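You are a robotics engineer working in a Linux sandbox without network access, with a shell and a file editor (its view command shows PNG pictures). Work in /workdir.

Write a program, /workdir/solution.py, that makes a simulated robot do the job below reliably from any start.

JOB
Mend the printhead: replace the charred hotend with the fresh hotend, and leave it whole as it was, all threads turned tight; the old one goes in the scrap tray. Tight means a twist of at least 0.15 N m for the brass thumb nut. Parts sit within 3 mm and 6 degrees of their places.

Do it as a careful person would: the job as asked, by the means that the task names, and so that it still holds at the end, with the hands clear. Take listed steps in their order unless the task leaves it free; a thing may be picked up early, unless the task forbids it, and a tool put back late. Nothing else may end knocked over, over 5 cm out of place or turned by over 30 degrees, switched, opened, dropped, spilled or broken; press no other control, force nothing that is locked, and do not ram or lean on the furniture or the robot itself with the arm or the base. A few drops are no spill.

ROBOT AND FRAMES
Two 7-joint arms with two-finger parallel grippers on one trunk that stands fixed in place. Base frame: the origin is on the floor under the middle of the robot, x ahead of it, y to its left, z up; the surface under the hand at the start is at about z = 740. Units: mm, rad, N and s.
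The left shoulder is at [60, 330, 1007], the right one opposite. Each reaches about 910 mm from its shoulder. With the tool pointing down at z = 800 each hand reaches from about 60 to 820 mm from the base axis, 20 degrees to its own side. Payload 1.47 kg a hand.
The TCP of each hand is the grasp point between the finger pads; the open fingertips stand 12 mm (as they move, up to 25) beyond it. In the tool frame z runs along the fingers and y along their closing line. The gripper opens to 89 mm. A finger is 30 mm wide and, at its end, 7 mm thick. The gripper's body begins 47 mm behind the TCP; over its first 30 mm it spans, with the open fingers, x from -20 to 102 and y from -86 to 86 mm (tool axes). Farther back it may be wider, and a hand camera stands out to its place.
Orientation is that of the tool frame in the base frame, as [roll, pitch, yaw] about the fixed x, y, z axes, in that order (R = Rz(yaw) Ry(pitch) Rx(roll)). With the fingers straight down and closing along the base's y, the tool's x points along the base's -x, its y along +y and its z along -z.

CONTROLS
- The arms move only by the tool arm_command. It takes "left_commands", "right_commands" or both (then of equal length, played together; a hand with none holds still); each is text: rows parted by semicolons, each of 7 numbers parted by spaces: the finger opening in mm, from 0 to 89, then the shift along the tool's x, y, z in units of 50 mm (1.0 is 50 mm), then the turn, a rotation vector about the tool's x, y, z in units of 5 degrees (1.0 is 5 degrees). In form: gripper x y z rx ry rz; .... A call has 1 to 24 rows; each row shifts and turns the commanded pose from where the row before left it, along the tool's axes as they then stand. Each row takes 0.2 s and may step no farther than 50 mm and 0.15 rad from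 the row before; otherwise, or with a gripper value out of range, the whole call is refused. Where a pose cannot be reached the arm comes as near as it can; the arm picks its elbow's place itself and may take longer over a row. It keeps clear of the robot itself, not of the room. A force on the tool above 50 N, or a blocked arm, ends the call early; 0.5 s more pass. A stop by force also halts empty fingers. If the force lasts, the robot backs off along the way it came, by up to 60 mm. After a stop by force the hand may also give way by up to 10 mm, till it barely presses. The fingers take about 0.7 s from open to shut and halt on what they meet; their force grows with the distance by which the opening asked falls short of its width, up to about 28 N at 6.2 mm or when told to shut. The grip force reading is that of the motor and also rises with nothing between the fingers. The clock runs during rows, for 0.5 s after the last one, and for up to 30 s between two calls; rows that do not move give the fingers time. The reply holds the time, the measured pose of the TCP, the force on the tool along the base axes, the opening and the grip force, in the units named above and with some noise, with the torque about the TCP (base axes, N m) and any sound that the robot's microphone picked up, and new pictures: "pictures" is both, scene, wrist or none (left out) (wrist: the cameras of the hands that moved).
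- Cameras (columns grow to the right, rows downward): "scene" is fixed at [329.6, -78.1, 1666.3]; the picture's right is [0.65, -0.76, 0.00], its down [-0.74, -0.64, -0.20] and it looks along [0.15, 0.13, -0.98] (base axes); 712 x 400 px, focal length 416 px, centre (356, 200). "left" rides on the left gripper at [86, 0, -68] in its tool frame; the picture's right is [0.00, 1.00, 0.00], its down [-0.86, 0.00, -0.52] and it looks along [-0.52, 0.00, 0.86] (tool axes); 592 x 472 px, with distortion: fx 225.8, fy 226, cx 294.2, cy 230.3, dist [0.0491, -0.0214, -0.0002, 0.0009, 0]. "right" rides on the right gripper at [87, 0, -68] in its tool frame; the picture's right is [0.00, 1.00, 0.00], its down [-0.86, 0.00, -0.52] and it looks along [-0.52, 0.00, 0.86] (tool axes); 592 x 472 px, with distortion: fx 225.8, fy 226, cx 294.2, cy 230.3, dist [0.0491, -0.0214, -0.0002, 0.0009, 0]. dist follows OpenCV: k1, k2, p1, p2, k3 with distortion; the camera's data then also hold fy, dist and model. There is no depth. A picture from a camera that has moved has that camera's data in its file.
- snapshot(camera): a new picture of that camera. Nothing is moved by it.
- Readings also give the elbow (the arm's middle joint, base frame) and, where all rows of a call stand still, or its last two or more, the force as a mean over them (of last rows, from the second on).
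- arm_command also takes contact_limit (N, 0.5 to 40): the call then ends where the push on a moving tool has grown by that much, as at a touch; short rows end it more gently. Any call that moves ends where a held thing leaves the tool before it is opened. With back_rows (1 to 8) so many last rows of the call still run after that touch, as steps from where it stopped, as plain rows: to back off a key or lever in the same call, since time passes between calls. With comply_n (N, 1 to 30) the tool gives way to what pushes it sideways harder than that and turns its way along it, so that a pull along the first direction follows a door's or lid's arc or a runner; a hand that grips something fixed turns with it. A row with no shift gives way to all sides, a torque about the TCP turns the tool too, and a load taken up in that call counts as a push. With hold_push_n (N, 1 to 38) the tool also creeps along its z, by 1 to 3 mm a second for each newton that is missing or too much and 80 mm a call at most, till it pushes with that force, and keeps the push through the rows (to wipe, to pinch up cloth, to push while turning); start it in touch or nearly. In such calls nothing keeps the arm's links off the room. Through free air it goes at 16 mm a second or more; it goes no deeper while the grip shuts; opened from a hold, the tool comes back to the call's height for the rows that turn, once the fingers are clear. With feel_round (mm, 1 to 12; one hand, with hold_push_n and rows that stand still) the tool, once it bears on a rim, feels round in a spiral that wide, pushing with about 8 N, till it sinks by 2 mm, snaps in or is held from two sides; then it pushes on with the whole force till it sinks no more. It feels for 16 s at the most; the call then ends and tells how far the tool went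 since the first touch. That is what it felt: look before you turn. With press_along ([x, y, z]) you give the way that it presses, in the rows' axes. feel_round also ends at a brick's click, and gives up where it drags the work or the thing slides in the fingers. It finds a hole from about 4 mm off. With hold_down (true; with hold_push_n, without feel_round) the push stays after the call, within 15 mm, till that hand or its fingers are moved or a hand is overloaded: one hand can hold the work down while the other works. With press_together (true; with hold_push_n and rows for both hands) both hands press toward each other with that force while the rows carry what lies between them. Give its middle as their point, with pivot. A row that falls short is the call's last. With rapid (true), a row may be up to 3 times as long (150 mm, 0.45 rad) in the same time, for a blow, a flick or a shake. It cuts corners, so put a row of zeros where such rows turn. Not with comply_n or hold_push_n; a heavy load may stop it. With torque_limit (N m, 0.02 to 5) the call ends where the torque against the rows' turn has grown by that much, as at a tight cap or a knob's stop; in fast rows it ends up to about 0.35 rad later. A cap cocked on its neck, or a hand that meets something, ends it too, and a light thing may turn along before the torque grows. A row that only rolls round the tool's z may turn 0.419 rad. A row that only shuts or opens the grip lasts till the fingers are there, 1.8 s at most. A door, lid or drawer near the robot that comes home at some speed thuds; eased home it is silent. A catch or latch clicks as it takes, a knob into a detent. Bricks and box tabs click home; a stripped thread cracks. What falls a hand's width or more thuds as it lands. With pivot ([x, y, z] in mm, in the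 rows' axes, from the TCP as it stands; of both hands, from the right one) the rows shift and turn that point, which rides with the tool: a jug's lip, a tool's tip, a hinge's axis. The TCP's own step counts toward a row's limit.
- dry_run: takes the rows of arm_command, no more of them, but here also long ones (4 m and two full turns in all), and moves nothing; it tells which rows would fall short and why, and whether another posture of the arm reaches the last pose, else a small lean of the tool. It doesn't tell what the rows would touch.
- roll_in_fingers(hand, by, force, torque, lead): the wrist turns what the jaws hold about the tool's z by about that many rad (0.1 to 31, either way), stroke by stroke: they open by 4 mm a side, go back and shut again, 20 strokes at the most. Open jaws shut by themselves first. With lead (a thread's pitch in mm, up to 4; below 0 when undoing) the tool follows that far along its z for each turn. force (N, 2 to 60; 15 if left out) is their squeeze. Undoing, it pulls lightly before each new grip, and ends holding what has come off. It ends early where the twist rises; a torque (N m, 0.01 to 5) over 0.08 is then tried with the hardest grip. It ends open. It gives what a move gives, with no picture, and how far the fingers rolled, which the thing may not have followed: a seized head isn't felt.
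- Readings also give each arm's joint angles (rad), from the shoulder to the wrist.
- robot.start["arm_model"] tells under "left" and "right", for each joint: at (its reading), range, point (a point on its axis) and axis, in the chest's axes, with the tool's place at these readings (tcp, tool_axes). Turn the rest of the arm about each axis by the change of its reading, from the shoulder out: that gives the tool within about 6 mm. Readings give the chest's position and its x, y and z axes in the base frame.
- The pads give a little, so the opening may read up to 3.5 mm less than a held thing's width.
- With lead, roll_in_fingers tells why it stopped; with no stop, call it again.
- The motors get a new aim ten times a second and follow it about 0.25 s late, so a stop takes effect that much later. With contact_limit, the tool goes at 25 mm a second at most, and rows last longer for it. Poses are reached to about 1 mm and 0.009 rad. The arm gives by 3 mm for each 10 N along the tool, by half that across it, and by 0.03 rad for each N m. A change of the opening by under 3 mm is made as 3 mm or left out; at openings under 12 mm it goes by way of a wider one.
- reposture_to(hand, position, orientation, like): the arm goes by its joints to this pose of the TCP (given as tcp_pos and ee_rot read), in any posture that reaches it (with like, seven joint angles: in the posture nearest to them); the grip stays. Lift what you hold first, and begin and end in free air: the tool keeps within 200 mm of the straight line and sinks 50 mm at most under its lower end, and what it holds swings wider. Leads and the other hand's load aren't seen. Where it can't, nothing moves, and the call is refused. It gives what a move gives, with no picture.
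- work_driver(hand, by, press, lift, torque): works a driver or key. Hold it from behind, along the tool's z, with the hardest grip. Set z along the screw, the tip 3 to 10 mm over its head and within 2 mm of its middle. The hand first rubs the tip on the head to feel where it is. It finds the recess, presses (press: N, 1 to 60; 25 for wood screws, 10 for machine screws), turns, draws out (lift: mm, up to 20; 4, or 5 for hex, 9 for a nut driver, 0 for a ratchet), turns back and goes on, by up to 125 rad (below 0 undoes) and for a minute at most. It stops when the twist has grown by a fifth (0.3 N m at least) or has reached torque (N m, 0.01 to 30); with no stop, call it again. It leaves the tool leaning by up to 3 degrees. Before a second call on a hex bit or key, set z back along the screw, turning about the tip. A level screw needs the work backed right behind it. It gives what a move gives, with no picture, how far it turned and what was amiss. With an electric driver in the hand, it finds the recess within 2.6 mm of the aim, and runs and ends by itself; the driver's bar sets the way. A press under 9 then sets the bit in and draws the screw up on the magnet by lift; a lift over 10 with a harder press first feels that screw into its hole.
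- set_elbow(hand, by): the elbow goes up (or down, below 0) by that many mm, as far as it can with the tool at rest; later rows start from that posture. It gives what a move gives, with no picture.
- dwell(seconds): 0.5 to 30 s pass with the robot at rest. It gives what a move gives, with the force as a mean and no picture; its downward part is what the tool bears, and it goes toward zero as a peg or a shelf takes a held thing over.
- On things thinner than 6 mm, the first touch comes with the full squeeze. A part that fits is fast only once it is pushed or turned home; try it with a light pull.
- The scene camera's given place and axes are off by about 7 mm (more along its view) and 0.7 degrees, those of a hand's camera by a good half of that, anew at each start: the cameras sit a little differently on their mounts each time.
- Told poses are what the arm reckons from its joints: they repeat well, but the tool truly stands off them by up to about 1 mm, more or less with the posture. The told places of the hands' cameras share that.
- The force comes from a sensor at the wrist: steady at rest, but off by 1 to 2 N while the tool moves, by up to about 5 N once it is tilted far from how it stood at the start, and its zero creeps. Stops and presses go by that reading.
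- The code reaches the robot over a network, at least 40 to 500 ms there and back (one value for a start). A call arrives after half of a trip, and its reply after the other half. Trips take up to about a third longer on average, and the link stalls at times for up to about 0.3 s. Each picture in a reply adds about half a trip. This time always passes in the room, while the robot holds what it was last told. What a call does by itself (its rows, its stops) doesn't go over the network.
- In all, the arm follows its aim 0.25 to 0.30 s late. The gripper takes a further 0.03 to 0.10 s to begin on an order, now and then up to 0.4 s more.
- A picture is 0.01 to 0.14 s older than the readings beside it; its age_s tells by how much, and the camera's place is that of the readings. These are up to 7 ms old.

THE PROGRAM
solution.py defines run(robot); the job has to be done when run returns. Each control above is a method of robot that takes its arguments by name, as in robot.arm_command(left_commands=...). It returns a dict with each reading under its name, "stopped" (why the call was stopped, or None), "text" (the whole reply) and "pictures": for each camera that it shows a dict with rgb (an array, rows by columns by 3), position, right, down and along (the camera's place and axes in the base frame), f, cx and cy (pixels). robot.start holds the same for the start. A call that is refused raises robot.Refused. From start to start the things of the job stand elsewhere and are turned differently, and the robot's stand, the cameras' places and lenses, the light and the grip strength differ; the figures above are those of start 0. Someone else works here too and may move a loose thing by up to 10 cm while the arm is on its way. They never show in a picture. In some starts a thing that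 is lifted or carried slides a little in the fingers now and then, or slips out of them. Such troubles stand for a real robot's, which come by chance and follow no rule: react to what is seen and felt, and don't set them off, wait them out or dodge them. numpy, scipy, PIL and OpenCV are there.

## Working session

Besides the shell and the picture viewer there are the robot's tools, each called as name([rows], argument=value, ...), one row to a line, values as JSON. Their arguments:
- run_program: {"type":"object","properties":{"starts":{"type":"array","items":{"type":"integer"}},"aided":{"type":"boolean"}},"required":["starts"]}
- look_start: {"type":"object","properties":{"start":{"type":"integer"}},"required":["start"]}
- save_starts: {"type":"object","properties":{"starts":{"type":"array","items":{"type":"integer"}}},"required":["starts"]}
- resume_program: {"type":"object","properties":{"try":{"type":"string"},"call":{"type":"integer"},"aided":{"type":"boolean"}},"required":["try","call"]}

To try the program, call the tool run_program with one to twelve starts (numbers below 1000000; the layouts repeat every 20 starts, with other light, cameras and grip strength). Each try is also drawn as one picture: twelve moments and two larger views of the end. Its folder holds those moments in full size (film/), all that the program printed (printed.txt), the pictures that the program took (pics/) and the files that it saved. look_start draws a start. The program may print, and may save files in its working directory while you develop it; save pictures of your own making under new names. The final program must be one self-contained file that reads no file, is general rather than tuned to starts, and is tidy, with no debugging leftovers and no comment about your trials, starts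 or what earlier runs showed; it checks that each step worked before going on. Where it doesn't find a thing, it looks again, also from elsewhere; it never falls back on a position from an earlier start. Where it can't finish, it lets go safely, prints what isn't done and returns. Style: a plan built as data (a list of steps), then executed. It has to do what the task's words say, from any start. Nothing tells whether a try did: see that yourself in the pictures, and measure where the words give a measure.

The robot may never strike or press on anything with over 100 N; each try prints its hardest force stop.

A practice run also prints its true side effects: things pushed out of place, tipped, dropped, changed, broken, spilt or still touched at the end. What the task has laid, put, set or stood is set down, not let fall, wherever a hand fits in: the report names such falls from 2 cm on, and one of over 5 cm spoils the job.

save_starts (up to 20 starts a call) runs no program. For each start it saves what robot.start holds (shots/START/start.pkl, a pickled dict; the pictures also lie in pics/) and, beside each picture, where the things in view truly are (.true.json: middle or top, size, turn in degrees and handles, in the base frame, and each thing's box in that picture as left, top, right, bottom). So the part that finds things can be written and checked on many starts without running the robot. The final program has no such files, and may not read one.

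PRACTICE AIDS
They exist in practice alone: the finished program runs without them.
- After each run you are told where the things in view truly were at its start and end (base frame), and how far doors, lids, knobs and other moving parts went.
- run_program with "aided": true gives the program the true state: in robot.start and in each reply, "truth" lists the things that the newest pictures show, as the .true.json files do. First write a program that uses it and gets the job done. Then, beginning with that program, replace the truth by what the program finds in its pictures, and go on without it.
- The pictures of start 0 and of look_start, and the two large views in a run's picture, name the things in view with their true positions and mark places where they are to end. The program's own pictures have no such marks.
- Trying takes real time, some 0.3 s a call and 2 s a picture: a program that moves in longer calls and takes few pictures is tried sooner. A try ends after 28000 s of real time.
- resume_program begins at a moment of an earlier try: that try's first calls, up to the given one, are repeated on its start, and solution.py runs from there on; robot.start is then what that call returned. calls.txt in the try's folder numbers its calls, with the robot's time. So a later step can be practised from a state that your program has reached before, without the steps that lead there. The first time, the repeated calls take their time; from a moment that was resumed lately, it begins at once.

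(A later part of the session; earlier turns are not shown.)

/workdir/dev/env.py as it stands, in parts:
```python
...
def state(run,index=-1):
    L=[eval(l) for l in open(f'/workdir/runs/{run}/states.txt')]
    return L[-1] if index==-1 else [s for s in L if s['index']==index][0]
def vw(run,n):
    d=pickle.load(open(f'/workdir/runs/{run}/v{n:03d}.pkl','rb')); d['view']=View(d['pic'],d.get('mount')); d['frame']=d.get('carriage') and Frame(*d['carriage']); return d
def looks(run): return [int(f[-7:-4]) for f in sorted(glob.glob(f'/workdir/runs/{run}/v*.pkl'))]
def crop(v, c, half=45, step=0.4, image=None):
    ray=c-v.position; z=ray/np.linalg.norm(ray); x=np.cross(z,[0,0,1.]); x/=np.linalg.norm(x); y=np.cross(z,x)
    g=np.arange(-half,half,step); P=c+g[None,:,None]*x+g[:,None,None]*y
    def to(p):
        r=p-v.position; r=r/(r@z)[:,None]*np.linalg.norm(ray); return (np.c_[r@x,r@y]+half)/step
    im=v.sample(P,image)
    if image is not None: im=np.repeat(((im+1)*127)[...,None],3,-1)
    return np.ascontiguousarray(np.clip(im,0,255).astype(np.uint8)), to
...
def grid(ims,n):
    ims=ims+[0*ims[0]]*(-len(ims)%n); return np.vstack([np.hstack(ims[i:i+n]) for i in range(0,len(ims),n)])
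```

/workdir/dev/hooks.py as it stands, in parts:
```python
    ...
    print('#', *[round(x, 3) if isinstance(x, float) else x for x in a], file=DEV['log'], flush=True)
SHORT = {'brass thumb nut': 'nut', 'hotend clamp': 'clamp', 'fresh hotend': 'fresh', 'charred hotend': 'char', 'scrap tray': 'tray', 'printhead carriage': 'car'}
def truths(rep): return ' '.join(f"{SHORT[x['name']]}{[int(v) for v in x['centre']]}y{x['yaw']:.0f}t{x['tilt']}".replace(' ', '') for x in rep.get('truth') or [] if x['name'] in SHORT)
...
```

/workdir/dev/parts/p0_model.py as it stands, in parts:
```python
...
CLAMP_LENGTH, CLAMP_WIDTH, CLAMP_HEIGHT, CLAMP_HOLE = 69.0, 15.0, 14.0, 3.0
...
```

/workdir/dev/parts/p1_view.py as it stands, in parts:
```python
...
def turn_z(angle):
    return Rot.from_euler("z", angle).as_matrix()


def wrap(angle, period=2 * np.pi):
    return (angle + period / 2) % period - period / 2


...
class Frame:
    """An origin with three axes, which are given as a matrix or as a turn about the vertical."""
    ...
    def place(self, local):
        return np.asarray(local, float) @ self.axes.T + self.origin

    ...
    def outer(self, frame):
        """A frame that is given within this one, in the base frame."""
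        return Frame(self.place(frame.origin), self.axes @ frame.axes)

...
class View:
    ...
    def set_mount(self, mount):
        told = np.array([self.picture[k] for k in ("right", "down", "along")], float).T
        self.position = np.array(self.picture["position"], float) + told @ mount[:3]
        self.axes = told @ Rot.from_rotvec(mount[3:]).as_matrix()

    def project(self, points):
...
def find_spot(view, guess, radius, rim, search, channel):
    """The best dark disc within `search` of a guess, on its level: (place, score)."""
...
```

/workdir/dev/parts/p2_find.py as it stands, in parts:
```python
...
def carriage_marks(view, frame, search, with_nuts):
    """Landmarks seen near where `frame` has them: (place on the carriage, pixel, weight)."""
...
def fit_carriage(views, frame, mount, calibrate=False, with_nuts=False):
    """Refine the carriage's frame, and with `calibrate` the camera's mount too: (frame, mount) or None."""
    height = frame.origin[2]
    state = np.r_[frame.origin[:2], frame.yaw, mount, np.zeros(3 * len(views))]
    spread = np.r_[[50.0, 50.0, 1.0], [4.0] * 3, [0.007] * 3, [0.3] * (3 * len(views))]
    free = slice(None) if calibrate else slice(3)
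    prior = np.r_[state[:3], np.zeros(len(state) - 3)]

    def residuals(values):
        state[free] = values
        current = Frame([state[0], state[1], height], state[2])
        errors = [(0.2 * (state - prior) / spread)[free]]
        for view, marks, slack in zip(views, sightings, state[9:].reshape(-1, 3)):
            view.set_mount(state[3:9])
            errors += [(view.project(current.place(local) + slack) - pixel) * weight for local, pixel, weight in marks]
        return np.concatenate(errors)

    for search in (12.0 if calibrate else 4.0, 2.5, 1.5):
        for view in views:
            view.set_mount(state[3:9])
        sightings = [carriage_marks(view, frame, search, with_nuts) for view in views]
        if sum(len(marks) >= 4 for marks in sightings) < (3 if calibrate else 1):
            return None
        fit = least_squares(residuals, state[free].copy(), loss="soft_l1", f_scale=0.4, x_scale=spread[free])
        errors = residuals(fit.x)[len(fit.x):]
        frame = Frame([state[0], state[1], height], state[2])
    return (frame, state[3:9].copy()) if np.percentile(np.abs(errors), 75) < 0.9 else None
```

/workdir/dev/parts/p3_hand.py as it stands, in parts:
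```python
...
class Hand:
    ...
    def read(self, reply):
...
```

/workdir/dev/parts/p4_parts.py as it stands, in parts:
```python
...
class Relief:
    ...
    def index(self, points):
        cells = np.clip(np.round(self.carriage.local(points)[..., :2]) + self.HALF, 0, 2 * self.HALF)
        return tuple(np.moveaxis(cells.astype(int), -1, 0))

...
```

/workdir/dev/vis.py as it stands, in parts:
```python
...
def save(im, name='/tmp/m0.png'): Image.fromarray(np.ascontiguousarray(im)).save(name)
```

```bash
cd /workdir/dev; cat > /tmp/a4.py <<'E'
exec(open('/workdir/dev/env.py').read())
run='013_start6'
L=[eval(l) for l in open(f'/workdir/runs/{run}/located.txt')]
L=[e for e in L if 'right thumb' in e['part']]
ims=[]
for e in L[:3]:
    c=np.array(e['truth']['centre'],float)
    ims+=[crop(vw(run,n)['view'],c,half=21,step=0.12)[0] for n in e['looks']]
for n,c in ((445,[640,-7,815]),(539,[640,-6,816]),(584,[639,-7,797]),(584,[640,47,797])):
    ims.append(crop(vw(run,n)['view'],np.array(c,float),half=21,step=0.12)[0])
save(grid(ims,4))
print(L[0]['truth'])
E
python3 /tmp/a4.py
```

```text
{'name': 'brass thumb nut', 'centre': [641.0, -63.0, 756.0], 'size': [25.0, 25.0, 14.0], 'yaw': -50.0, 'tilt': 0, 'foot_top_z': [749.0, 763.0]}
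```

View /tmp/m0.png

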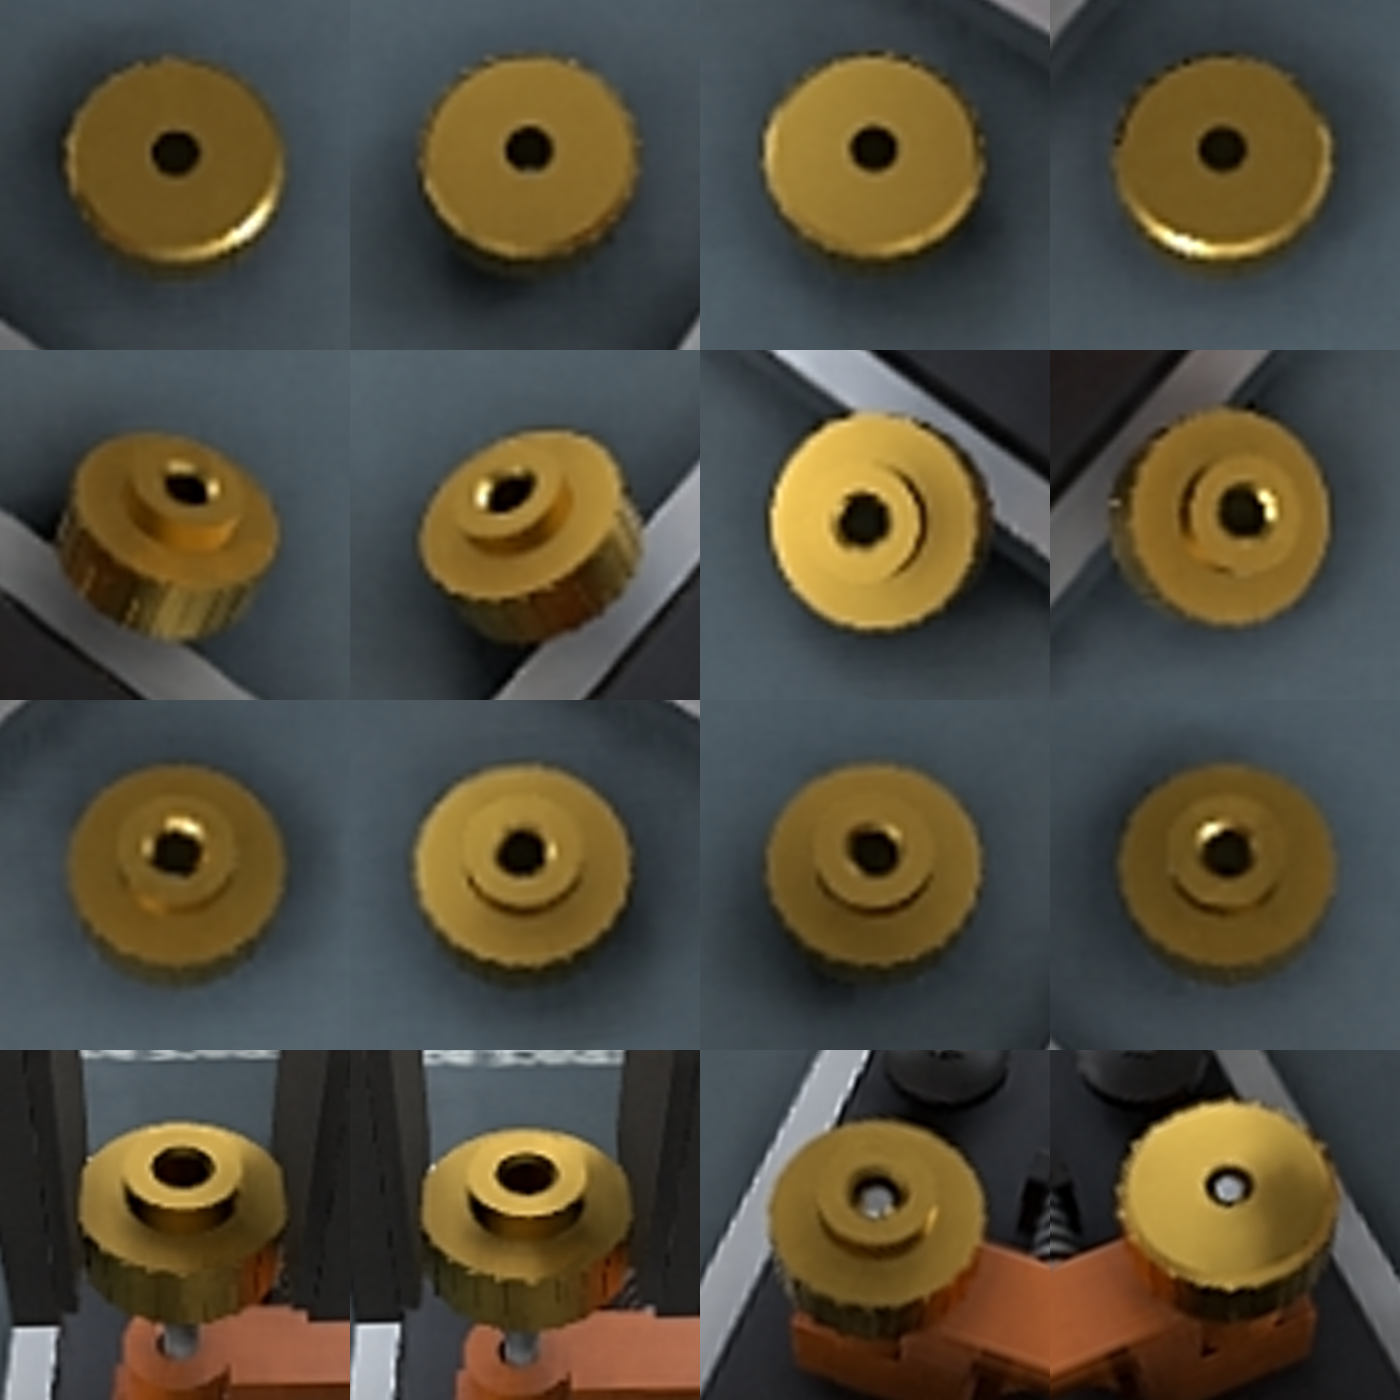

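```bash
cd /workdir/runs; for s in 0 15; do L=$(grep -n 'seated with backed 4' 013_start$s/log.txt | cut -d: -f1); sed -n "$((L-12)),$((L+7))p" 013_start$s/log.txt | sed -E 's/(fresh|char|tray|car|clamp)\[[^ ]*//g' | cut -c1-150; echo; done; for s in 0 1 3 5 6 9 10 11 15 16 17; do awk -v s=$s '/seated with/{on=1; t=""; split(prev,a," T "); split(a[2],b," "); t="stop " b[1] " |"; next} /^# twist/{print s, t; on=0} on&&/ T /{split($0,a," T "); split(a[2],b," "); t=t " " b[1]*100} {prev=$0}' 013_start$s/log.txt; done
```

```text
427 713.5 r 1 g36 [539.7, -8.7, 843.0] y-6.5 j-2.62 F [0.0, -0.1, -0.4] T -0.01 o 35.6
428 714.4 r 1 g36 [539.4, -8.3, 841.9] y-6.5 j-2.62 F [0.0, -0.2, -0.5] T -0.02 o 35.6
429 715.3 r 1 g36 [539.5, -8.5, 838.8] y-6.5 j-2.62 F [0.1, 0.0, -0.1] T -0.02 o 35.6
430 716.8 r 4 g36 [539.1, -7.4, 823.8] y-6.5 j-2.62 F [-0.2, -0.1, -0.3] T -0.02 o 35.6 contact_limit=3.0
431 718.0 r 1 g0 [539.2, -7.5, 824.1] y-6.5 j-2.62 F [-0.2, -0.5, -0.2] T -0.04 o 24.7
432 718.9 r 1 g0 [539.2, -7.5, 824.1] y-6.5 j-2.62 F [-0.7, -0.9, 1.9] T -0.04 o 24.7
433 724.1 r 14 g0 [539.4, -8.3, 823.4] y26.7 j2.66 F [-2.4, -2.6, 3.1] T 0.0 o 24.7 torque_limit=0.08
434 728.4 r 15 g36 [539.6, -7.6, 822.6] y-6.3 j-2.64 F [0.4, -0.1, -0.6] T -0.02 o 35.6
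435 729.3 r 1 g36 [539.4, -7.6, 822.9] y-6.4 j-2.65 F [0.1, -0.2, -0.2] T -0.01 o 35.6
436 730.4 r 1 g0 [539.9, -7.9, 822.8] y-6.4 j-2.65 F [0.0, 0.0, -0.1] T -0.01 o 24.7
437 731.3 r 1 g0 [539.9, -7.9, 822.8] y-6.4 j-2.65 F [-0.7, -0.7, 2.1] T -0.01 o 24.7
438 733.7 r 14 g0 [539.5, -8.5, 822.5] y-179.5 j0.12 F [0.5, 0.2, 0.1] T 0.0 o 24.7 torque_limit=0.08 stopped in row 9 (right hand): the torque grew b
# seated with backed 4.612
439 735.4 r 3 g36 [539.8, -8.8, 822.6] y-135.5 j-0.58 F [0.1, -0.6, -0.1] T -0.02 o 35.9
440 736.2 r 1 g36 [539.5, -8.6, 822.5] y-135.7 j-0.58 F [0.0, -0.5, -0.4] T -0.02 o 35.9
441 737.4 r 1 g0 [539.5, -8.6, 822.5] y-135.7 j-0.58 F [0.1, -0.6, -0.3] T -0.02 o 24.7
442 738.5 r 2 g0 [539.5, -8.6, 822.5] y-139.9 j-0.52 F [-0.3, 0.1, -0.2] T -0.01 o 24.7
443 739.7 r 2 g0 [539.5, -8.5, 822.5] y-144.8 j-0.44 F [-0.2, -0.1, -0.1] T -0.02 o 24.7
444 740.8 r 2 g0 [539.5, -8.5, 822.5] y-149.2 j-0.37 F [0.3, -0.2, -0.3] T -0.02 o 24.7
445 741.9 r 2 g0 [539.5, -8.5, 822.5] y-154.0 j-0.29 F [0.4, 0.0, -0.8] T -0.01 o 24.7

446 789.2 r 1 g36 [589.9, 42.4, 844.4] y27.7 j-2.60 F [0.0, -0.4, 0.2] T 0.0 o 35.6
447 790.2 r 1 g36 [589.5, 43.2, 841.0] y27.7 j-2.61 F [0.0, -0.5, 0.1] T 0.0 o 35.6
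448 791.2 r 1 g36 [589.6, 43.0, 838.8] y28.2 j-2.62 F [0.2, -0.3, 0.4] T 0.0 o 35.6
449 792.7 r 4 g36 [590.1, 42.7, 825.1] y28.2 j-2.61 F [0.4, -0.7, -0.1] T 0.0 o 35.6 contact_limit=3.0
450 794.3 r 1 g0 [589.9, 43.0, 825.2] y28.2 j-2.61 F [0.0, 0.2, 0.0] T -0.01 o 24.8
451 795.3 r 1 g0 [589.9, 43.0, 825.2] y28.2 j-2.61 F [-0.1, -0.5, 2.4] T -0.02 o 24.8
452 799.7 r 14 g0 [589.6, 42.8, 824.3] y61.3 j2.69 F [0.5, 0.0, 0.7] T 0.01 o 24.8 torque_limit=0.08
453 803.6 r 15 g36 [590.3, 42.6, 824.1] y28.4 j-2.61 F [0.3, -0.7, 0.8] T -0.01 o 35.6
454 804.6 r 1 g36 [589.1, 43.0, 822.7] y28.3 j-2.61 F [-0.1, -0.5, 0.2] T 0.0 o 35.6
455 805.8 r 1 g0 [589.3, 42.8, 823.0] y28.3 j-2.61 F [0.2, -0.3, 0.6] T 0.0 o 24.8
456 806.8 r 1 g0 [589.3, 42.8, 823.0] y28.3 j-2.61 F [-0.5, -1.0, 2.5] T 0.0 o 24.8
457 809.1 r 14 g0 [589.2, 42.6, 822.6] y-80.4 j-0.83 F [0.7, -1.0, 1.0] T -0.02 o 24.8 torque_limit=0.08 stopped in row 6 (right hand): the torque gre
# seated with backed 4.791
458 810.5 r 2 g36 [589.6, 43.2, 822.6] y-101.0 j-0.50 F [0.2, -0.4, -0.2] T 0.01 o 36.0
459 811.5 r 1 g36 [589.1, 42.7, 822.9] y-100.8 j-0.49 F [-0.1, -0.2, 0.1] T 0.0 o 36.0
460 812.6 r 1 g0 [589.0, 42.7, 822.9] y-100.8 j-0.49 F [-0.1, -0.5, 0.5] T 0.01 o 24.8
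461 813.8 r 2 g0 [589.0, 42.7, 822.9] y-105.4 j-0.42 F [0.0, 0.0, 0.1] T 0.03 o 24.8
462 815.0 r 2 g0 [589.0, 42.8, 822.9] y-110.0 j-0.34 F [-0.2, -0.3, 0.1] T 0.0 o 24.8
463 816.1 r 2 g0 [589.0, 42.8, 822.9] y-114.2 j-0.28 F [0.3, -0.3, 0.5] T 0.01 o 24.8
464 817.3 r 2 g0 [588.9, 42.8, 822.9] y-118.9 j-0.20 F [0.1, -0.1, 0.6] T 0.02 o 24.8

0 stop -0.11 | -2 -2 -1 15 20 15 12 10 23 14 13 8 9 8 17 22 14
0 stop 0.0 | -2 -2 -2 -1 -2 -2 -1 -2 -2 -1 -1 0 -1 -1 -1 -2 -2
0 stop -0.13 | -1 -1 -2 21 23 15 14 8 12 6 18 22 14 11 14 19 14
1 stop -0.11 | -1 1 -1 6 19 20 23 14 9 16 18 19 18 12 12 11 18
1 stop -0.12 | 2 1 0 15 21 9 12 10 21 22 22 7 15 15 31 21 20
3 stop -0.12 | -1 0 -3 10 9 19 19 21 17 17 8 19 21 20 19 8 4
3 stop -0.16 | 0 0 -5 6 16 22 19 14 14 25 19 8 2 1 8 16 23
5 stop -0.07 | 1 2 1 13 14 25 27 23 25 17 10 10 20 18 13 13 20
5 stop -0.1 | 1 1 2 20 29 24 10 8 11 16 21 9 16 23 20 15 14
6 stop -0.17 | -2 -2 -3 11 22 13 23 13 7 9 16 19 13 11 16 21 19
9 stop -0.02 | -1 -1 5 12 13 19 17 12 14 12 21 20 18 10 19 18 18
9 stop -0.22 | 0 0 0 13 13 21 29 20 19 8 10 15 22 17 13 15 21
9 stop -0.09 | 0 0 -2 15 21 22 20 24 16 16 10 17 20 22 14 14 17
10 stop -0.15 | -1 -1 0 11 14 14 22 20 9 11 16 16 16 15 14 2 15
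10 stop -0.13 | 0 -1 2 9 10 18 18 22 19 14 14 13 26 16 16 5 17
11 stop 0.02 | 0 -1 -1 10 11 17 12 15 24 11 12 16 20 27 22 14 9
11 stop -0.12 | 0 -1 5 5 14 15 23 23 19 13 16 19 19 22 9 7 13
15 stop -0.08 | 2 2 3 14 16 22 24 26 17 17 16 20 23 18 19 11 16
15 stop -0.02 | 1 0 1 3 0 1 2 1 2 2 2 1 3 2 2 1 1
15 stop -0.14 | -1 0 -1 12 11 21 12 20 18 14 12 17 27 14 6 3 15
16 stop -0.1 | -1 -1 -2 8 13 9 11 21 22 15 18 15 17 19 19 13 10
16 stop -0.12 | 0 0 9 20 20 21 24 10 8 7 13 16 17 15 9 24 27
17 stop -0.17 | -2 -2 -4 19 17 21 12 14 7 14 19 11 13 10 16 26 20
17 stop -0.08 | 0 -2 7 6 17 14 14 25 24 9 11 4 14 20 10 16 18
```

```bash
cd /workdir/runs; for s in 3 11; do sed -n '/STEP 12/,/STEP 13/p' 013_start$s/log.txt | grep -E '^# ' | sed -E 's/(fresh|char|tray|nut)\[[^ ]*//g' | tr -s ' ' | cut -c1-130 | grep -vE 'look l \[[0-9.]+, [-0-9.]+, 84[0-9]' | head -44; echo; done
```

```text
# STEP 12 put the clamp back after call 299 t 491.4
# 301 look l [469.4, -79.1, 855.1] clamp[392,6,756]y-90t0 car[490,-80,776]y-90t0 
# carriage [ 0.04 -0.2 0. ] -0.135
# fit [0.91 0.85 2.61]
# LOCATED clamp [-97.4 84.77 8.34] az -90 tilt 2 rating 2.612 ('err', [0.1, -0.4, 1.6], -90.0, 0)
# grip [0. 0. 0.] 0.0 (69.0, np.float64(2.3), np.float64(0.0), True) cost -2.992 clear 4.7
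# 320 look l [488.7, -79.6, 832.8] clamp[489,-79,818]y85t0 car[490,-80,776]y-90t0 
# carriage [-0.19 -0.44 0. ] -0.075
# held clamp [1.35 0.07 0. ]
# insert clamp [0. 0. 0.] True [ 0.23 -0.05 24.6 ]
# insert clamp [0. 0. 0.] True [ 0.55 0.12 24.5 ]
# insert clamp [0.9 0. 0. ] True [-0.36 0.1 25.4 ]
# insert clamp [0. 0.9 0. ] True [ 0.19 -0.55 24.8 ]
# insert clamp [-0.9 0. 0. ] True [ 0.85 0.09 25.8 ]
# insert clamp [-0. -0.9 0. ] True [-0.12 1.68 26.2 ]
# insert clamp [1.8 0. 0. ] True [-1.34 0.38 25.9 ]
# insert clamp [0. 1.8 0. ] True [-0.09 -1.43 26.1 ]
# insert clamp [-1.8 0. 0. ] True [ 1.83 -0.19 25.4 ]
# insert clamp [-0. -1.8 0. ] True [-0.29 2.1 25.9 ]
# TROUBLE the clamp does not go into its place
# 386 look l [345.0, 1.4, 915.2] clamp[345,1,900]y86t0 car[490,-80,776]y-90t0 
# free place [-100. 85. 0.]
# set down True -1.002
# 396 look l [469.3, -80.2, 853.7] clamp[390,4,756]y80t0 car[490,-80,776]y-90t0 
# carriage [0.04 0.3 0. ] -0.173
# fit [0.92 0.85 2.63]
# LOCATED clamp [-99.65 83.8 8.03] az 80 tilt 0 rating 2.632 ('err', [-0.2, 0.6, 1.3], 80.0, 0)
# grip [0. 0. 0.] -10.0 (69.0, np.float64(2.3), np.float64(0.0), True) cost -2.495 clear 4.7
# 415 look l [489.4, -79.2, 831.8] clamp[490,-79,816]y-90t0 car[490,-80,776]y-90t0 
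# carriage [ 0.03 -0.15 0. ] 0.047
# held clamp [ 0.08 -0.23 0. ]
# insert clamp [0. 0. 0.] True [ 0.38 -0.01 -0.2 ]
# top clamp True -0.1
# STEP 13 screw the left thumb nut on tight after call 428 t 659.0

# STEP 12 put the clamp back after call 234 t 397.1
# 236 look l [470.0, -29.8, 853.1] clamp[392,54,756]y-90t0 car[490,-30,776]y-90t0 
# carriage [-0.31 -0.16 0. ] 0.261
# fit [0.92 0.86 2.64]
# LOCATED clamp [-97.39 84.91 8. ] az 90 tilt 0 rating 2.644 ('err', [-0.5, 0.4, 1.7], -90.0, 0)
# grip [0. 0. 0.] -0.0 (69.0, np.float64(2.3), np.float64(0.0), True) cost -2.99 clear 4.7
# 255 look l [488.7, -29.3, 831.3] clamp[489,-29,815]y90t0 car[490,-30,776]y-90t0 
# carriage [0.37 0.08 0. ] 0.319
# held clamp [0.6 0.15 0. ]
# insert clamp [0. 0. 0.] True [ 0.46 0.49 24.7 ]
# insert clamp [0. 0. 0.] True [ 0.06 0.4 26.1 ]
# insert clamp [0.9 0. 0. ] True [-0.84 0.51 26.3 ]
# insert clamp [0. 0.9 0. ] True [ 0.44 -1.21 25.9 ]
# insert clamp [-0.9 0. 0. ] True [ 0.25 -0.11 25.9 ]
# insert clamp [-0. -0.9 0. ] True [-0.14 0.9 26. ]
# insert clamp [1.8 0. 0. ] True [-1.95 -0.08 25.8 ]
# insert clamp [0. 1.8 0. ] True [-0.26 -1.3 25.6 ]
# insert clamp [-1.8 0. 0. ] True [ 1.56 0.48 25.8 ]
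# insert clamp [-0. -1.8 0. ] True [-0.12 2.1 26. ]
# TROUBLE the clamp does not go into its place
# 322 look l [344.0, 54.0, 914.4] clamp[344,54,899]y80t1 car[490,-30,776]y-90t0 
# free place [-100. 85. 0.]
# set down True -1.102
# 332 look l [469.4, -30.3, 855.4] clamp[388,55,756]y80t0 car[490,-30,776]y-90t0 
# carriage [-0.14 0.08 0. ] 0.267
# fit [0.93 0.86 2.64]
# LOCATED clamp [-101. 85.05 8.1 ] az 80 tilt 1 rating 2.643 ('err', [0.1, -0.4, 1.8], 80.0, 0)
# grip [0. 0. 0.] -10.0 (69.0, np.float64(2.3), np.float64(0.0), True) cost -2.159 clear 4.7
# TROUBLE the fingers do not get round the clamp
# 351 look l [469.8, -30.1, 854.6] clamp[401,82,756]y82t0 car[490,-30,776]y-90t0 
# carriage [-0.09 -0.07 0. ] 0.284
# fit [0.93 0.85 2.62]
# LOCATED clamp [-88. 112.61 7.85] az -98 tilt 1 rating 2.624 ('err', [-0.1, 0.2, 1.5], 82.0, 0)
# grip [0. 0. 0.] -8.0 (69.0, np.float64(2.3), np.float64(0.0), True) cost -2.962 clear 4.7
# 370 look l [489.5, -29.8, 832.8] clamp[489,-30,817]y-97t0 car[490,-30,776]y-90t0 
# carriage [0.18 0.13 0. ] 0.175
# held clamp [1.41 0.08 0. ]
# insert clamp [0. 0. 0.] True [ 0.05 0.72 24.9 ]
# insert clamp [0. 0. 0.] True [ 0.31 0.39 25.1 ]
# insert clamp [0.9 0. 0. ] True [-0.52 0.19 25.5 ]
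# insert clamp [0. 0.9 0. ] True [ 0.03 -1.09 25.4 ]
# insert clamp [-0.9 0. 0. ] True [ 0.51 0.36 -0.5 ]
# top clamp True -0.2
# STEP 13 screw the left thumb nut on tight after call 407 t 623.6
```

```bash
cd /workdir/runs; for s in 5 15; do L=$(grep -n 'did not get' 013_start$s/log.txt | head -1 | cut -d: -f1); sed -n "$((L-14)),$((L+14))p" 013_start$s/log.txt | sed -E 's/(char|tray|car|clamp)\[[^ ]*//g' | tr -s ' ' | cut -c1-150 | grep -E '^#|g0 '; echo; done; sed -n '/STEP 1 /,$p' 013_start7/log.txt | sed -E 's/(fresh|char|tray|nut|clamp)\[[^ ]*//g' | tr -s ' ' | cut -c1-120 | head -24
cd ../dev; cat > /tmp/a6.py <<'E'
exec(open('/workdir/dev/env.py').read())
run='013_start7'; N=looks(run)[:6]; print(N)
save(grid([vw(run,n)['pic']['rgb'][...,:3] for n in N],3))
E
python3 /tmp/a6.py
```

```text
# 193 look r [450.7, -145.7, 845.7] fresh[470,-183,760]y-179t0 nut[490,104,756]y-7t0 nut[491,-65,756]y-52t0 
# 195 look r [485.6, -147.0, 846.1] fresh[470,-183,760]y-179t0 nut[490,104,756]y-7t0 nut[491,-65,756]y-52t0 
# fit [0.67 0.78 0.7 2.13]
# LOCATED fresh [ -20.46 -203.89 11.26] az -90 tilt 2 rating 2.128 ('err', [0.5, -0.8, 1.1], -179.0, 0)
# grip [-28. 0. 0.] 90.0 (16.0, 6.6, 0.0, True) cost -0.925 clear 4.4
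202 396.8 r 1 g0 [477.6, -156.0, 781.3] y89.9 j1.13 F [19.4, 0.0, -1.6] T -0.05 o 5.9
# TROUBLE the fingers did not get the fresh hotend
# 207 look r [470.6, 20.1, 855.0] fresh[432,-92,760]y34t125 nut[490,104,756]y-7t0 nut[491,-65,756]y-52t0 
# carriage [ 0.22 -0.01 0. ] 0.251
# 210 look r [480.7, -206.9, 846.3] fresh[432,-92,760]y34t125 nut[490,104,756]y-7t0 nut[491,-65,756]y-52t0 
# 212 look r [447.2, -193.7, 845.4] fresh[432,-92,760]y34t125 nut[490,104,756]y-7t0 nut[491,-65,756]y-52t0 
# 214 look r [460.3, -160.6, 845.7] fresh[432,-92,760]y34t125 nut[490,104,756]y-7t0 nut[491,-65,756]y-52t0 
# 216 look r [494.4, -173.9, 845.7] fresh[432,-92,760]y34t125 nut[490,104,756]y-7t0 nut[491,-65,756]y-52t0 

# 289 look l [582.0, 176.2, 846.5] fresh[567,70,776]y-90t0 nut[590,153,756]y-31t0 nut[590,-13,756]y-52t0 
# 291 look l [613.3, 161.0, 845.5] fresh[567,70,776]y-90t0 nut[590,153,756]y-31t0 nut[590,-13,756]y-52t0 
# fit [0.68 0.65 1.98]
# LOCATED nut [ 0.21 83.25 6.86] az 166 tilt 7 rating 1.983 ('err', [-0.5, 0.3, 0.8], -31.0, 0)
# grip [0. 0. 0.] -0.0 (25.0, 3.6, 0.0, True) cost -2.935 clear 3.4
298 534.9 l 1 g0 [589.9, 153.2, 777.9] y0.5 j-2.37 F [0.2, 0.0, 0.0] T 0.01 o 0.0
# TROUBLE the fingers did not get the left thumb nut
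# 303 look l [569.3, 70.0, 855.3] fresh[567,70,776]y-90t0 nut[686,162,756]y-25t0 nut[590,-13,756]y-52t0 
# carriage [0.22 0.19 0. ] 0.426
# 306 look l [597.9, 129.8, 846.5] fresh[567,70,776]y-90t0 nut[686,162,756]y-25t0 nut[590,-13,756]y-52t0 
# 308 look l [565.8, 145.3, 845.5] fresh[567,70,776]y-90t0 nut[686,162,756]y-25t0 nut[590,-13,756]y-52t0 
# 310 look l [581.2, 176.3, 846.2] fresh[567,70,776]y-90t0 nut[686,162,756]y-25t0 nut[590,-13,756]y-52t0 
# 312 look l [613.0, 161.5, 845.7] fresh[567,70,776]y-90t0 nut[686,162,756]y-25t0 nut[590,-13,756]y-52t0 

# STEP 1 find the printhead with the left hand after call 1 t 3.7
# 2 look l [457.1, 204.4, 995.2] car[640,-30,776]y-90t0
3 7.3 l 9 g89 [645.8, -51.8, 918.8] y11.3 j-2.54 F [0.3, -0.3, 0.7] T -0.01 o 89.0
# 4 look l [645.8, -52.6, 919.2] car[640,-30,776]y-90t0 
5 9.9 l 2 g89 [662.9, -27.0, 851.0] y11.1 j-2.64 F [-0.4, -0.3, 0.2] T 0.01 o 89.0
6 11.1 l 2 g89 [665.0, -22.0, 850.8] y27.9 j-2.37 F [0.2, -0.2, -0.1] T 0.0 o 89.0
# 7 look l [664.6, -22.1, 851.0] car[640,-30,776]y-90t0 
8 14.0 l 5 g89 [639.5, -16.7, 851.4] y117.7 j-0.91 F [-0.2, -0.1, 0.1] T 0.0 o 89.0
# 9 look l [639.7, -16.6, 850.8] car[640,-30,776]y-90t0 
10 17.5 l 5 g89 [629.4, -50.0, 851.4] y-152.5 j0.70 F [-0.1, 0.1, -0.3] T 0.0 o 89.0
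# 11 look l [629.1, -50.8, 851.5] car[640,-30,776]y-90t0 
12 21.2 l 5 g89 [646.9, -50.4, 850.1] y-62.4 j2.29 F [0.2, 0.1, -0.2] T 0.0 o 89.0
# 13 look l [646.7, -50.8, 850.5] car[640,-30,776]y-90t0 
# TROUBLE the pictures of the carriage do not agree
14 23.4 l 1 g89 [647.5, -51.5, 850.4] y-62.5 j2.29 F [-0.2, -0.1, -0.2] T 0.0 o 89.0
15 25.1 l 4 g89 [647.3, -51.3, 919.3] y-62.5 j2.38 F [0.0, 0.1, -0.2] T 0.0 o 89.0
# 16 look l [647.4, -51.0, 919.2] car[640,-30,776]y-90t0 
17 29.7 l 14 g89 [646.0, -34.2, 917.9] y11.4 j-2.65 F [-0.4, -0.1, -0.5] T 0.0 o 89.0
# 18 look l [647.1, -33.2, 919.0] car[640,-30,776]y-90t0 
19 32.4 l 2 g89 [661.8, -25.9, 851.3] y11.6 j-2.68 F [-0.2, 0.1, 0.5] T 0.0 o 89.0
20 33.5 l 2 g89 [664.1, -23.8, 850.1] y30.5 j-2.36 F [-0.2, -0.3, -0.2] T 0.01 o 89.0
# 21 look l [664.8, -22.8, 850.5] car[640,-30,776]y-90t0 
22 36.4 l 5 g89 [638.3, -17.4, 851.3] y120.0 j-0.90 F [-0.2, -0.5, 0.1] T -0.01 o 89.0
# 23 look l [638.3, -17.3, 850.9] car[640,-30,776]y-90t0 
[2, 4, 7, 9, 11, 13]
```

View /tmp/m0.png

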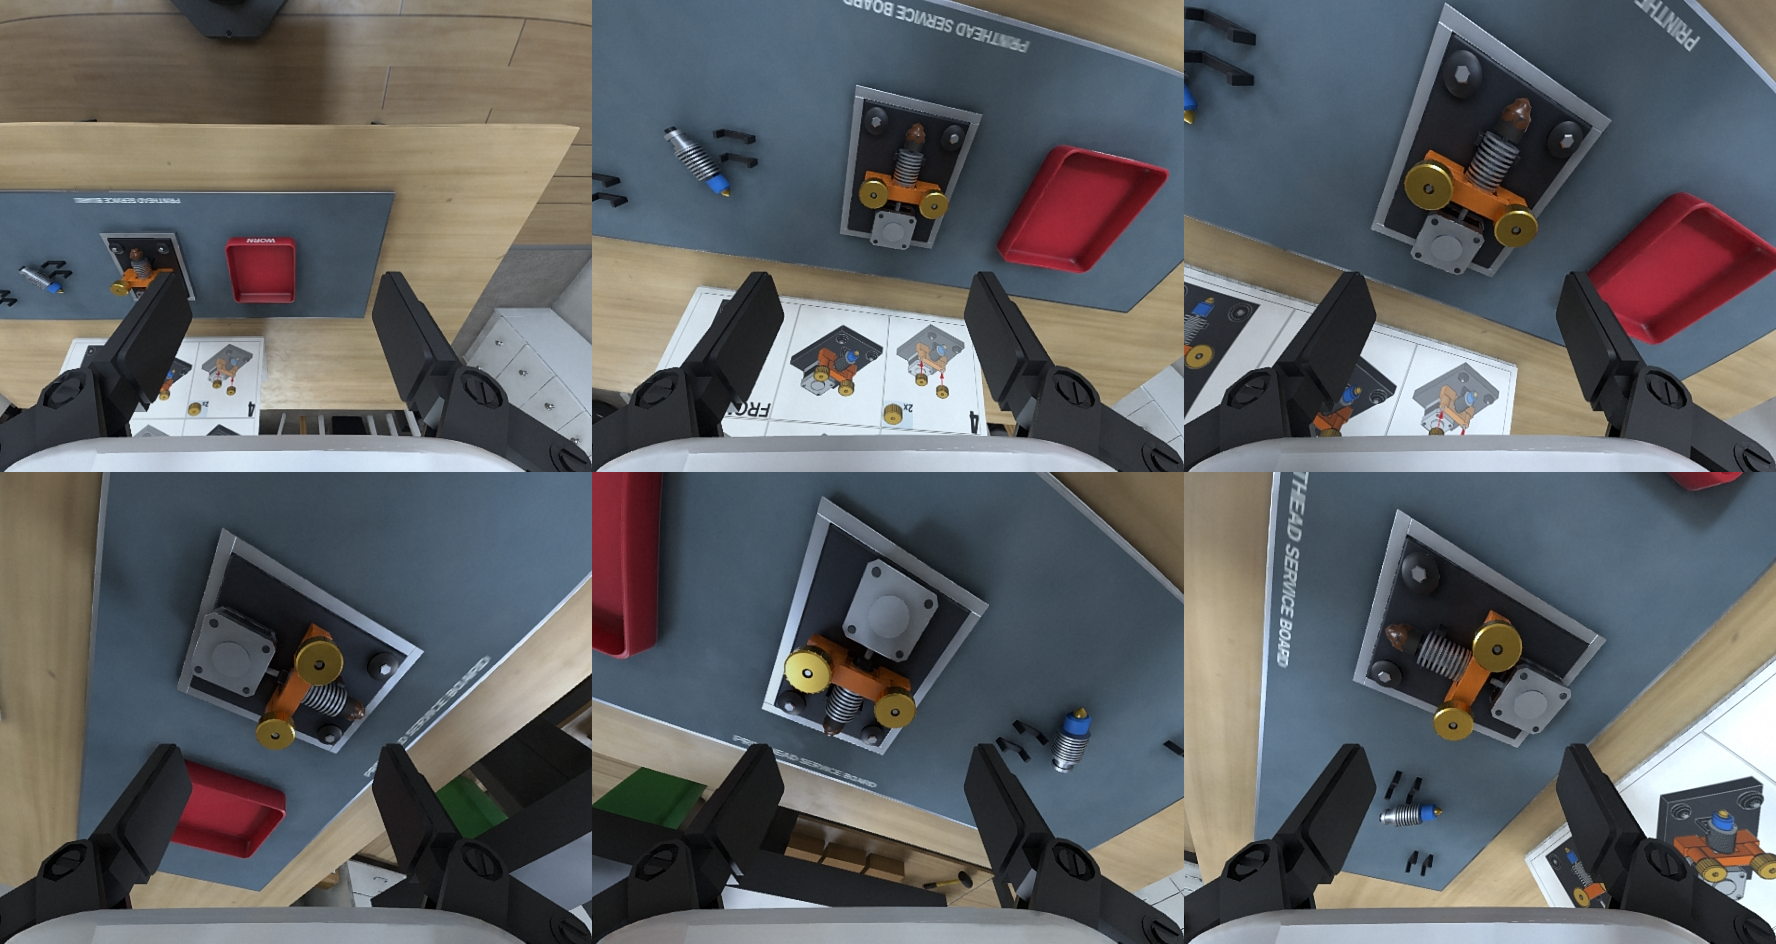

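```bash
cd /workdir/dev; cat > /tmp/a7.py <<'E'
exec(open('/workdir/dev/env.py').read())
run='013_start7'
ds=[vw(run,n) for n in (7,9,11,13)]; views=[d['view'] for d in ds]; fr=ds[0]['frame']; print(fr.origin,np.degrees(fr.yaw))
for v in views:
    v.set_mount(np.zeros(6))
    m=carriage_marks(v,fr,12.0,True)
    print([(l[:2].tolist(),(px-v.project(fr.place(l))).round(1).tolist()) for l,px,w in m])
src=open('/workdir/dev/parts/p2_find.py').read().replace("        frame = Frame([state[0], state[1], height], state[2])\n    return","        frame = Frame([state[0], state[1], height], state[2]); print(search,[len(m) for m in sightings],state[:9],np.percentile(np.abs(errors),[50,75,90]))\n    return")
exec(src)
print(fit_carriage(views,fr,np.zeros(6),True,True))
for run in ['013_start%d'%s for s in (6,9,15,16)]:
    ds=[vw(run,n) for n in looks(run)[2:6]]; print(run); fit_carriage([d['view'] for d in ds],ds[0]['frame'],np.zeros(6),True,True)
E
python3 /tmp/a7.py
```

```text
[636.19 -39.02 749.  ] 0.0
[([27.5, -15.5], [-2.0, 3.5]), ([27.5, 15.5], [-1.4, 3.7]), ([58.5, -15.5], [-2.3, 3.6]), ([58.5, 15.5], [-1.9, 3.4]), ([-52.2, -35.0], [-2.1, 1.7]), ([-52.2, 35.0], [-0.4, 2.4]), ([0.0, -27.0], [-1.9, 4.3]), ([0.0, 27.0], [-0.5, 4.1])]
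[([-52.2, -35.0], [-17.6, 1.9]), ([-52.2, 35.0], [-14.1, 2.0]), ([0.0, -27.0], [-22.1, 2.6])]
[]
[([27.5, -15.5], [1.3, -10.7]), ([27.5, 15.5], [3.0, -13.4]), ([58.5, -15.5], [2.8, -9.6]), ([58.5, 15.5], [4.7, -12.1]), ([-52.2, -35.0], [-4.9, -12.5]), ([-52.2, 35.0], [-3.2, -22.2]), ([0.0, -27.0], [-0.8, -10.7]), ([0.0, 27.0], [2.2, -17.7])]
None
013_start6
12.0 [8, 7, 4, 8] [640.12  21.06   0.01   5.1   -1.19  10.41  -0.     0.    -0.  ] [0.09 0.14 0.24]
2.5 [8, 8, 8, 8] [640.19  21.05   0.01   4.97  -1.2   10.58  -0.     0.     0.  ] [0.07 0.1  0.15]
1.5 [8, 8, 8, 8] [640.19  21.04   0.01   4.98  -1.19  10.57  -0.     0.     0.  ] [0.07 0.1  0.14]
013_start9
12.0 [8, 5, 3, 8] [489.98  69.94  -0.     3.09   2.76  13.41   0.    -0.    -0.  ] [0.07 0.14 0.21]
2.5 [8, 8, 8, 8] [490.14  69.97  -0.01   3.04   2.43  13.76  -0.    -0.    -0.  ] [0.06 0.1  0.17]
1.5 [8, 8, 8, 8] [490.14  69.97  -0.01   3.03   2.41  13.76  -0.    -0.    -0.  ] [0.06 0.1  0.16]
013_start15
12.0 [8, 4, 0, 8] [590.3   70.2    0.    -4.58  -4.45  -7.05   0.     0.     0.  ] [0.05 0.11 0.13]
2.5 [8, 8, 8, 8] [590.06  70.08   0.    -5.25  -4.55  -7.28   0.     0.     0.  ] [0.05 0.09 0.16]
1.5 [8, 8, 8, 8] [590.06  70.08   0.    -5.25  -4.56  -7.28   0.     0.     0.  ] [0.06 0.1  0.16]
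013_start16
12.0 [8, 8, 8, 8] [590.05 -80.07   0.     3.86   1.72   4.99  -0.    -0.    -0.  ] [0.08 0.13 0.18]
2.5 [8, 8, 7, 8] [590.08 -80.04   0.     3.84   1.61   5.09  -0.01  -0.    -0.  ] [0.08 0.12 0.18]
1.5 [8, 8, 7, 8] [590.08 -80.04   0.     3.83   1.6    5.09  -0.01  -0.    -0.  ] [0.08 0.12 0.18]
```

```bash
cd /workdir/runs; grep -n -B7 -A8 'TROUBLE the charred hotend slipped' 013_start3/log.txt | sed -E 's/(fresh|tray|car|clamp|nut)\[[^ ]*//g' | tr -s ' ' | cut -c1-190;  grep -n -B4 -A6 'TROUBLE the fresh hotend slipped' 013_start3/log.txt | sed -E 's/(char|tray|car|clamp|nut)\[[^ ]*//g' | tr -s ' ' | cut -c1-190; grep -h LOCATED 013_start*/log.txt | awk '{k=$3; for(i=1;i<=NF;i++) if($i=="rating") r=$(i+1); a[k]=a[k] " " substr(r,1,4)} END{for(k in a) print k, a[k]}'
```

```text
181-155 268.2 l 1 g27 [436.8, -79.1, 821.4] y179.7 j0.70 F [0.1, -0.5, 0.3] T 0.0 o 26.8
182-156 269.1 l 1 g27 [437.0, -79.4, 818.3] y179.7 j0.70 F [0.1, -0.6, 0.2] T 0.0 o 26.8
183-157 270.1 l 1 g27 [437.1, -79.0, 815.6] y-179.8 j0.69 F [0.0, -0.5, 0.1] T 0.0 o 26.8
184-158 271.9 l 6 g27 [437.4, -78.1, 794.0] y-179.8 j0.68 F [-0.2, -0.4, 0.2] T 0.0 o 26.8 contact_limit=3.0
185-159 273.1 l 1 g0 [437.2, -78.7, 793.9] y-179.9 j0.68 F [-0.3, -1.4, 0.1] T -0.04 o 15.1
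186-160 274.7 l 4 g0 [437.4, -78.4, 811.3] y-179.8 j0.69 F [0.0, -0.4, -0.4] T 0.0 o 15.1 contact_limit=8.0
187-161 275.9 l 1 g0 [414.6, -78.7, 810.0] y179.9 j0.74 F [0.1, -0.5, 0.1] T 0.0 o 0.0 stopped in row 1 (left hand): the held thing left the tool; the commanded pose is now the measured one
188:# TROUBLE the charred hotend slipped out of the fingers
189-162 276.7 l 2 g0 [414.4, -78.1, 824.5] y179.9 j0.75 F [-0.1, -0.5, -0.1] T 0.0 o 0.0 stopped in row 1 (left hand): the held thing left the tool; the commanded pose is now the measured on
190-# TROUBLE the left hand was stopped: stopped in row 1 (left hand): the held thing left the tool; the commanded pose is now the measured one
191-163 277.5 l 1 g89 [414.2, -77.9, 841.6] y179.9 j0.76 F [-0.1, -0.2, 0.0] T -0.01 o 86.8
192-164 280.1 l 5 g89 [490.0, 49.8, 939.4] y179.9 j0.52 F [-0.1, -0.4, -0.1] T 0.0 o 88.9
193-# 165 look l [490.1, 49.7, 939.5] char[440,-80,772]y-93t2 
194-166 285.5 l 11 g89 [442.6, -77.4, 914.5] y17.0 j-2.05 F [0.1, -0.4, -0.1] T 0.0 o 88.9
195-# 167 look l [442.0, -78.6, 914.1] char[440,-80,772]y-93t2 
196-# sightings [[-51.0, -170.0], [-125.0, -21.0], [-39.0, 1.0], [27.0, -2.0], [-125.0, 50.0], [-95.0, 56.0], [44.0, -17.0], [44.0, 20.0]]
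266-223 380.8 r 6 g27 [461.8, -229.8, 781.7] y43.4 j2.48 F [-0.5, -0.3, 0.7] T 0.0 o 26.5 contact_limit=3.0 TOUCH
267-224 382.0 r 1 g0 [463.0, -233.1, 781.6] y43.0 j2.49 F [1.8, -5.1, 0.6] T -0.08 o 15.6
268-225 385.1 r 12 g0 [461.9, -230.2, 838.3] y43.4 j2.61 F [-0.3, -0.4, 0.3] T 0.0 o 15.6 contact_limit=8.0
269-226 387.4 r 13 g0 [447.2, -181.1, 837.6] y179.5 j0.36 F [-0.1, -0.7, 0.2] T 0.01 o 0.0 stopped in row 9 (right hand): the held thing left the tool; the commanded pose is now the measured
270:# TROUBLE the fresh hotend slipped out of the fingers
271-227 388.3 r 1 g0 [447.3, -180.6, 846.0] y179.5 j0.37 F [-0.1, -0.2, 0.2] T 0.0 o 0.0
272-228 389.2 r 1 g0 [447.3, -180.7, 845.8] y179.5 j0.37 F [0.1, -0.3, 0.1] T 0.0 o 0.0
273-229 390.7 r 3 g89 [468.9, -79.4, 854.2] y-180.0 j0.50 F [-0.3, -0.6, 0.2] T 0.0 o 88.9
274-# 230 look r [469.9, -79.0, 855.1] fresh[477,-240,764]y-94t22 
275-# carriage [0.15 0.01 0. ] -0.141
276-231 395.1 r 10 g89 [475.0, -180.7, 915.0] y-17.5 j-2.48 F [0.0, -0.2, 0.3] T 0.0 o 88.9
char  1.91 1.17 1.79 1.89 1.33 1.27 1.46 2.01 1.92 1.14 1.91 1.73
nut  2.06 1.99 2.01 1.85 1.97 2.09 2.03 2.00 1.95 1.98 0.0 2.10 2.05 2.08 1.95 1.88 1.95 2.02 2.11 1.97 1.88 1.85 2.03 2.17 2.19 1.68 1.87 1.87 2.09 2.11
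clamp  2.66 2.47 2.69 2.64 2.64 2.62 2.59 2.48 2.55 2.61 2.63 2.50 2.67 2.64
fresh  1.98 2.11 1.82 1.77 2.01 1.42 1.95 1.66 1.77 1.64 2.12 0.0 1.99 2.25 1.87
```

```bash
cd /workdir/dev; cat > /tmp/a8.py <<'E'
exec(open('/workdir/dev/env.py').read())
import re
exec(open('/workdir/dev/parts/p3_hand.py').read()); exec(open('/workdir/dev/parts/p4_parts.py').read())
for s in (0,1,3,5,6,9,10,11,15,16,17):
    run=f'013_start{s}'; log=open(f'/workdir/runs/{run}/log.txt').read()
    for n in looks(run):
        d=vw(run,n)
        if d['load']=='clamp' and d['tcp'][2]<850:
            pose=Frame(d['tcp'],d['axes']).outer(Frame(*d['hold'])); v=d['view']
            f=[find_spot(v, Frame(pose.origin, pose.yaw).place([x, 0.0, 7]), CLAMP_HOLE, 2.0, 5.0, redness) for x in (-27,27)]
            a,b=f[0][0],f[1][0]; k=54/np.linalg.norm(a-b); mid=(a+b)/2; m2=v.position+(mid-v.position)*k
            tr=[x for x in d['truth'] if x['name']=='hotend clamp'][0]
            seg=log[log.index(f'# {n} look'):]; seg=seg[:min(seg.index('# top clamp'), seg.index('# TROUBLE') if '# TROUBLE' in seg else 10**9)]
            ins=re.findall(r'# insert clamp .* True (.*)',seg)
            R=turn_z(d['yaw'])
            print(s,n,'flat',((mid-pose.origin-[0,0,7])@R)[:2],'scaled',(m2-pose.origin-[0,0,7])@R,'yaw %.1f'%np.degrees(wrap(np.arctan2(*(b-a)[1::-1])-pose.yaw)),len(ins),ins[-1])
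E
python3 /tmp/a8.py
```

```text
0 248 flat [0.34 0.01] scaled [-0.61 -0.01  0.89] yaw 0.1 2 [ 0.13 -0.04  0.2 ]
1 247 flat [ 0.14 -0.18] scaled [-1.27 -0.15  1.26] yaw -0.2 1 [-0.29  0.15  0.  ]
3 320 flat [1.35 0.07] scaled [-0.49  0.1   1.55] yaw -4.9 10 [-0.29  2.1  25.9 ]
3 415 flat [ 0.08 -0.23] scaled [-0.86 -0.22  0.81] yaw -0.3 1 [ 0.38 -0.01 -0.2 ]
5 275 flat [0.55 0.09] scaled [-0.41  0.1   0.79] yaw -1.0 1 [-0.01  0.04  0.2 ]
6 267 flat [ 0.69 -0.21] scaled [ 0.19 -0.18  0.42] yaw 0.2 1 [0.05 0.71 0.  ]
9 242 flat [ 0.37 -0.17] scaled [-0.51 -0.13  0.77] yaw -0.2 1 [-0.35 -0.33  0.3 ]
10 247 flat [ 0.38 -0.04] scaled [-0.67 -0.02  0.93] yaw 0.0 1 [-0.12 -0.22  0.1 ]
11 255 flat [0.6  0.15] scaled [-0.26  0.16  0.8 ] yaw -0.3 10 [-0.12  2.1  26.  ]
11 370 flat [1.41 0.08] scaled [0.34 0.09 0.97] yaw -6.8 5 [ 0.51  0.36 -0.5 ]
15 242 flat [0.28 0.21] scaled [-0.94  0.13  1.06] yaw -0.6 5 [0.19 0.29 1.9 ]
16 242 flat [0.77 0.16] scaled [-0.6   0.22  1.23] yaw -0.7 1 [-0.17  0.13  0.1 ]
17 243 flat [-0.13 -0.21] scaled [-1.03 -0.23  0.84] yaw -0.4 1 [-0.53 -0.12  0.2 ]
```

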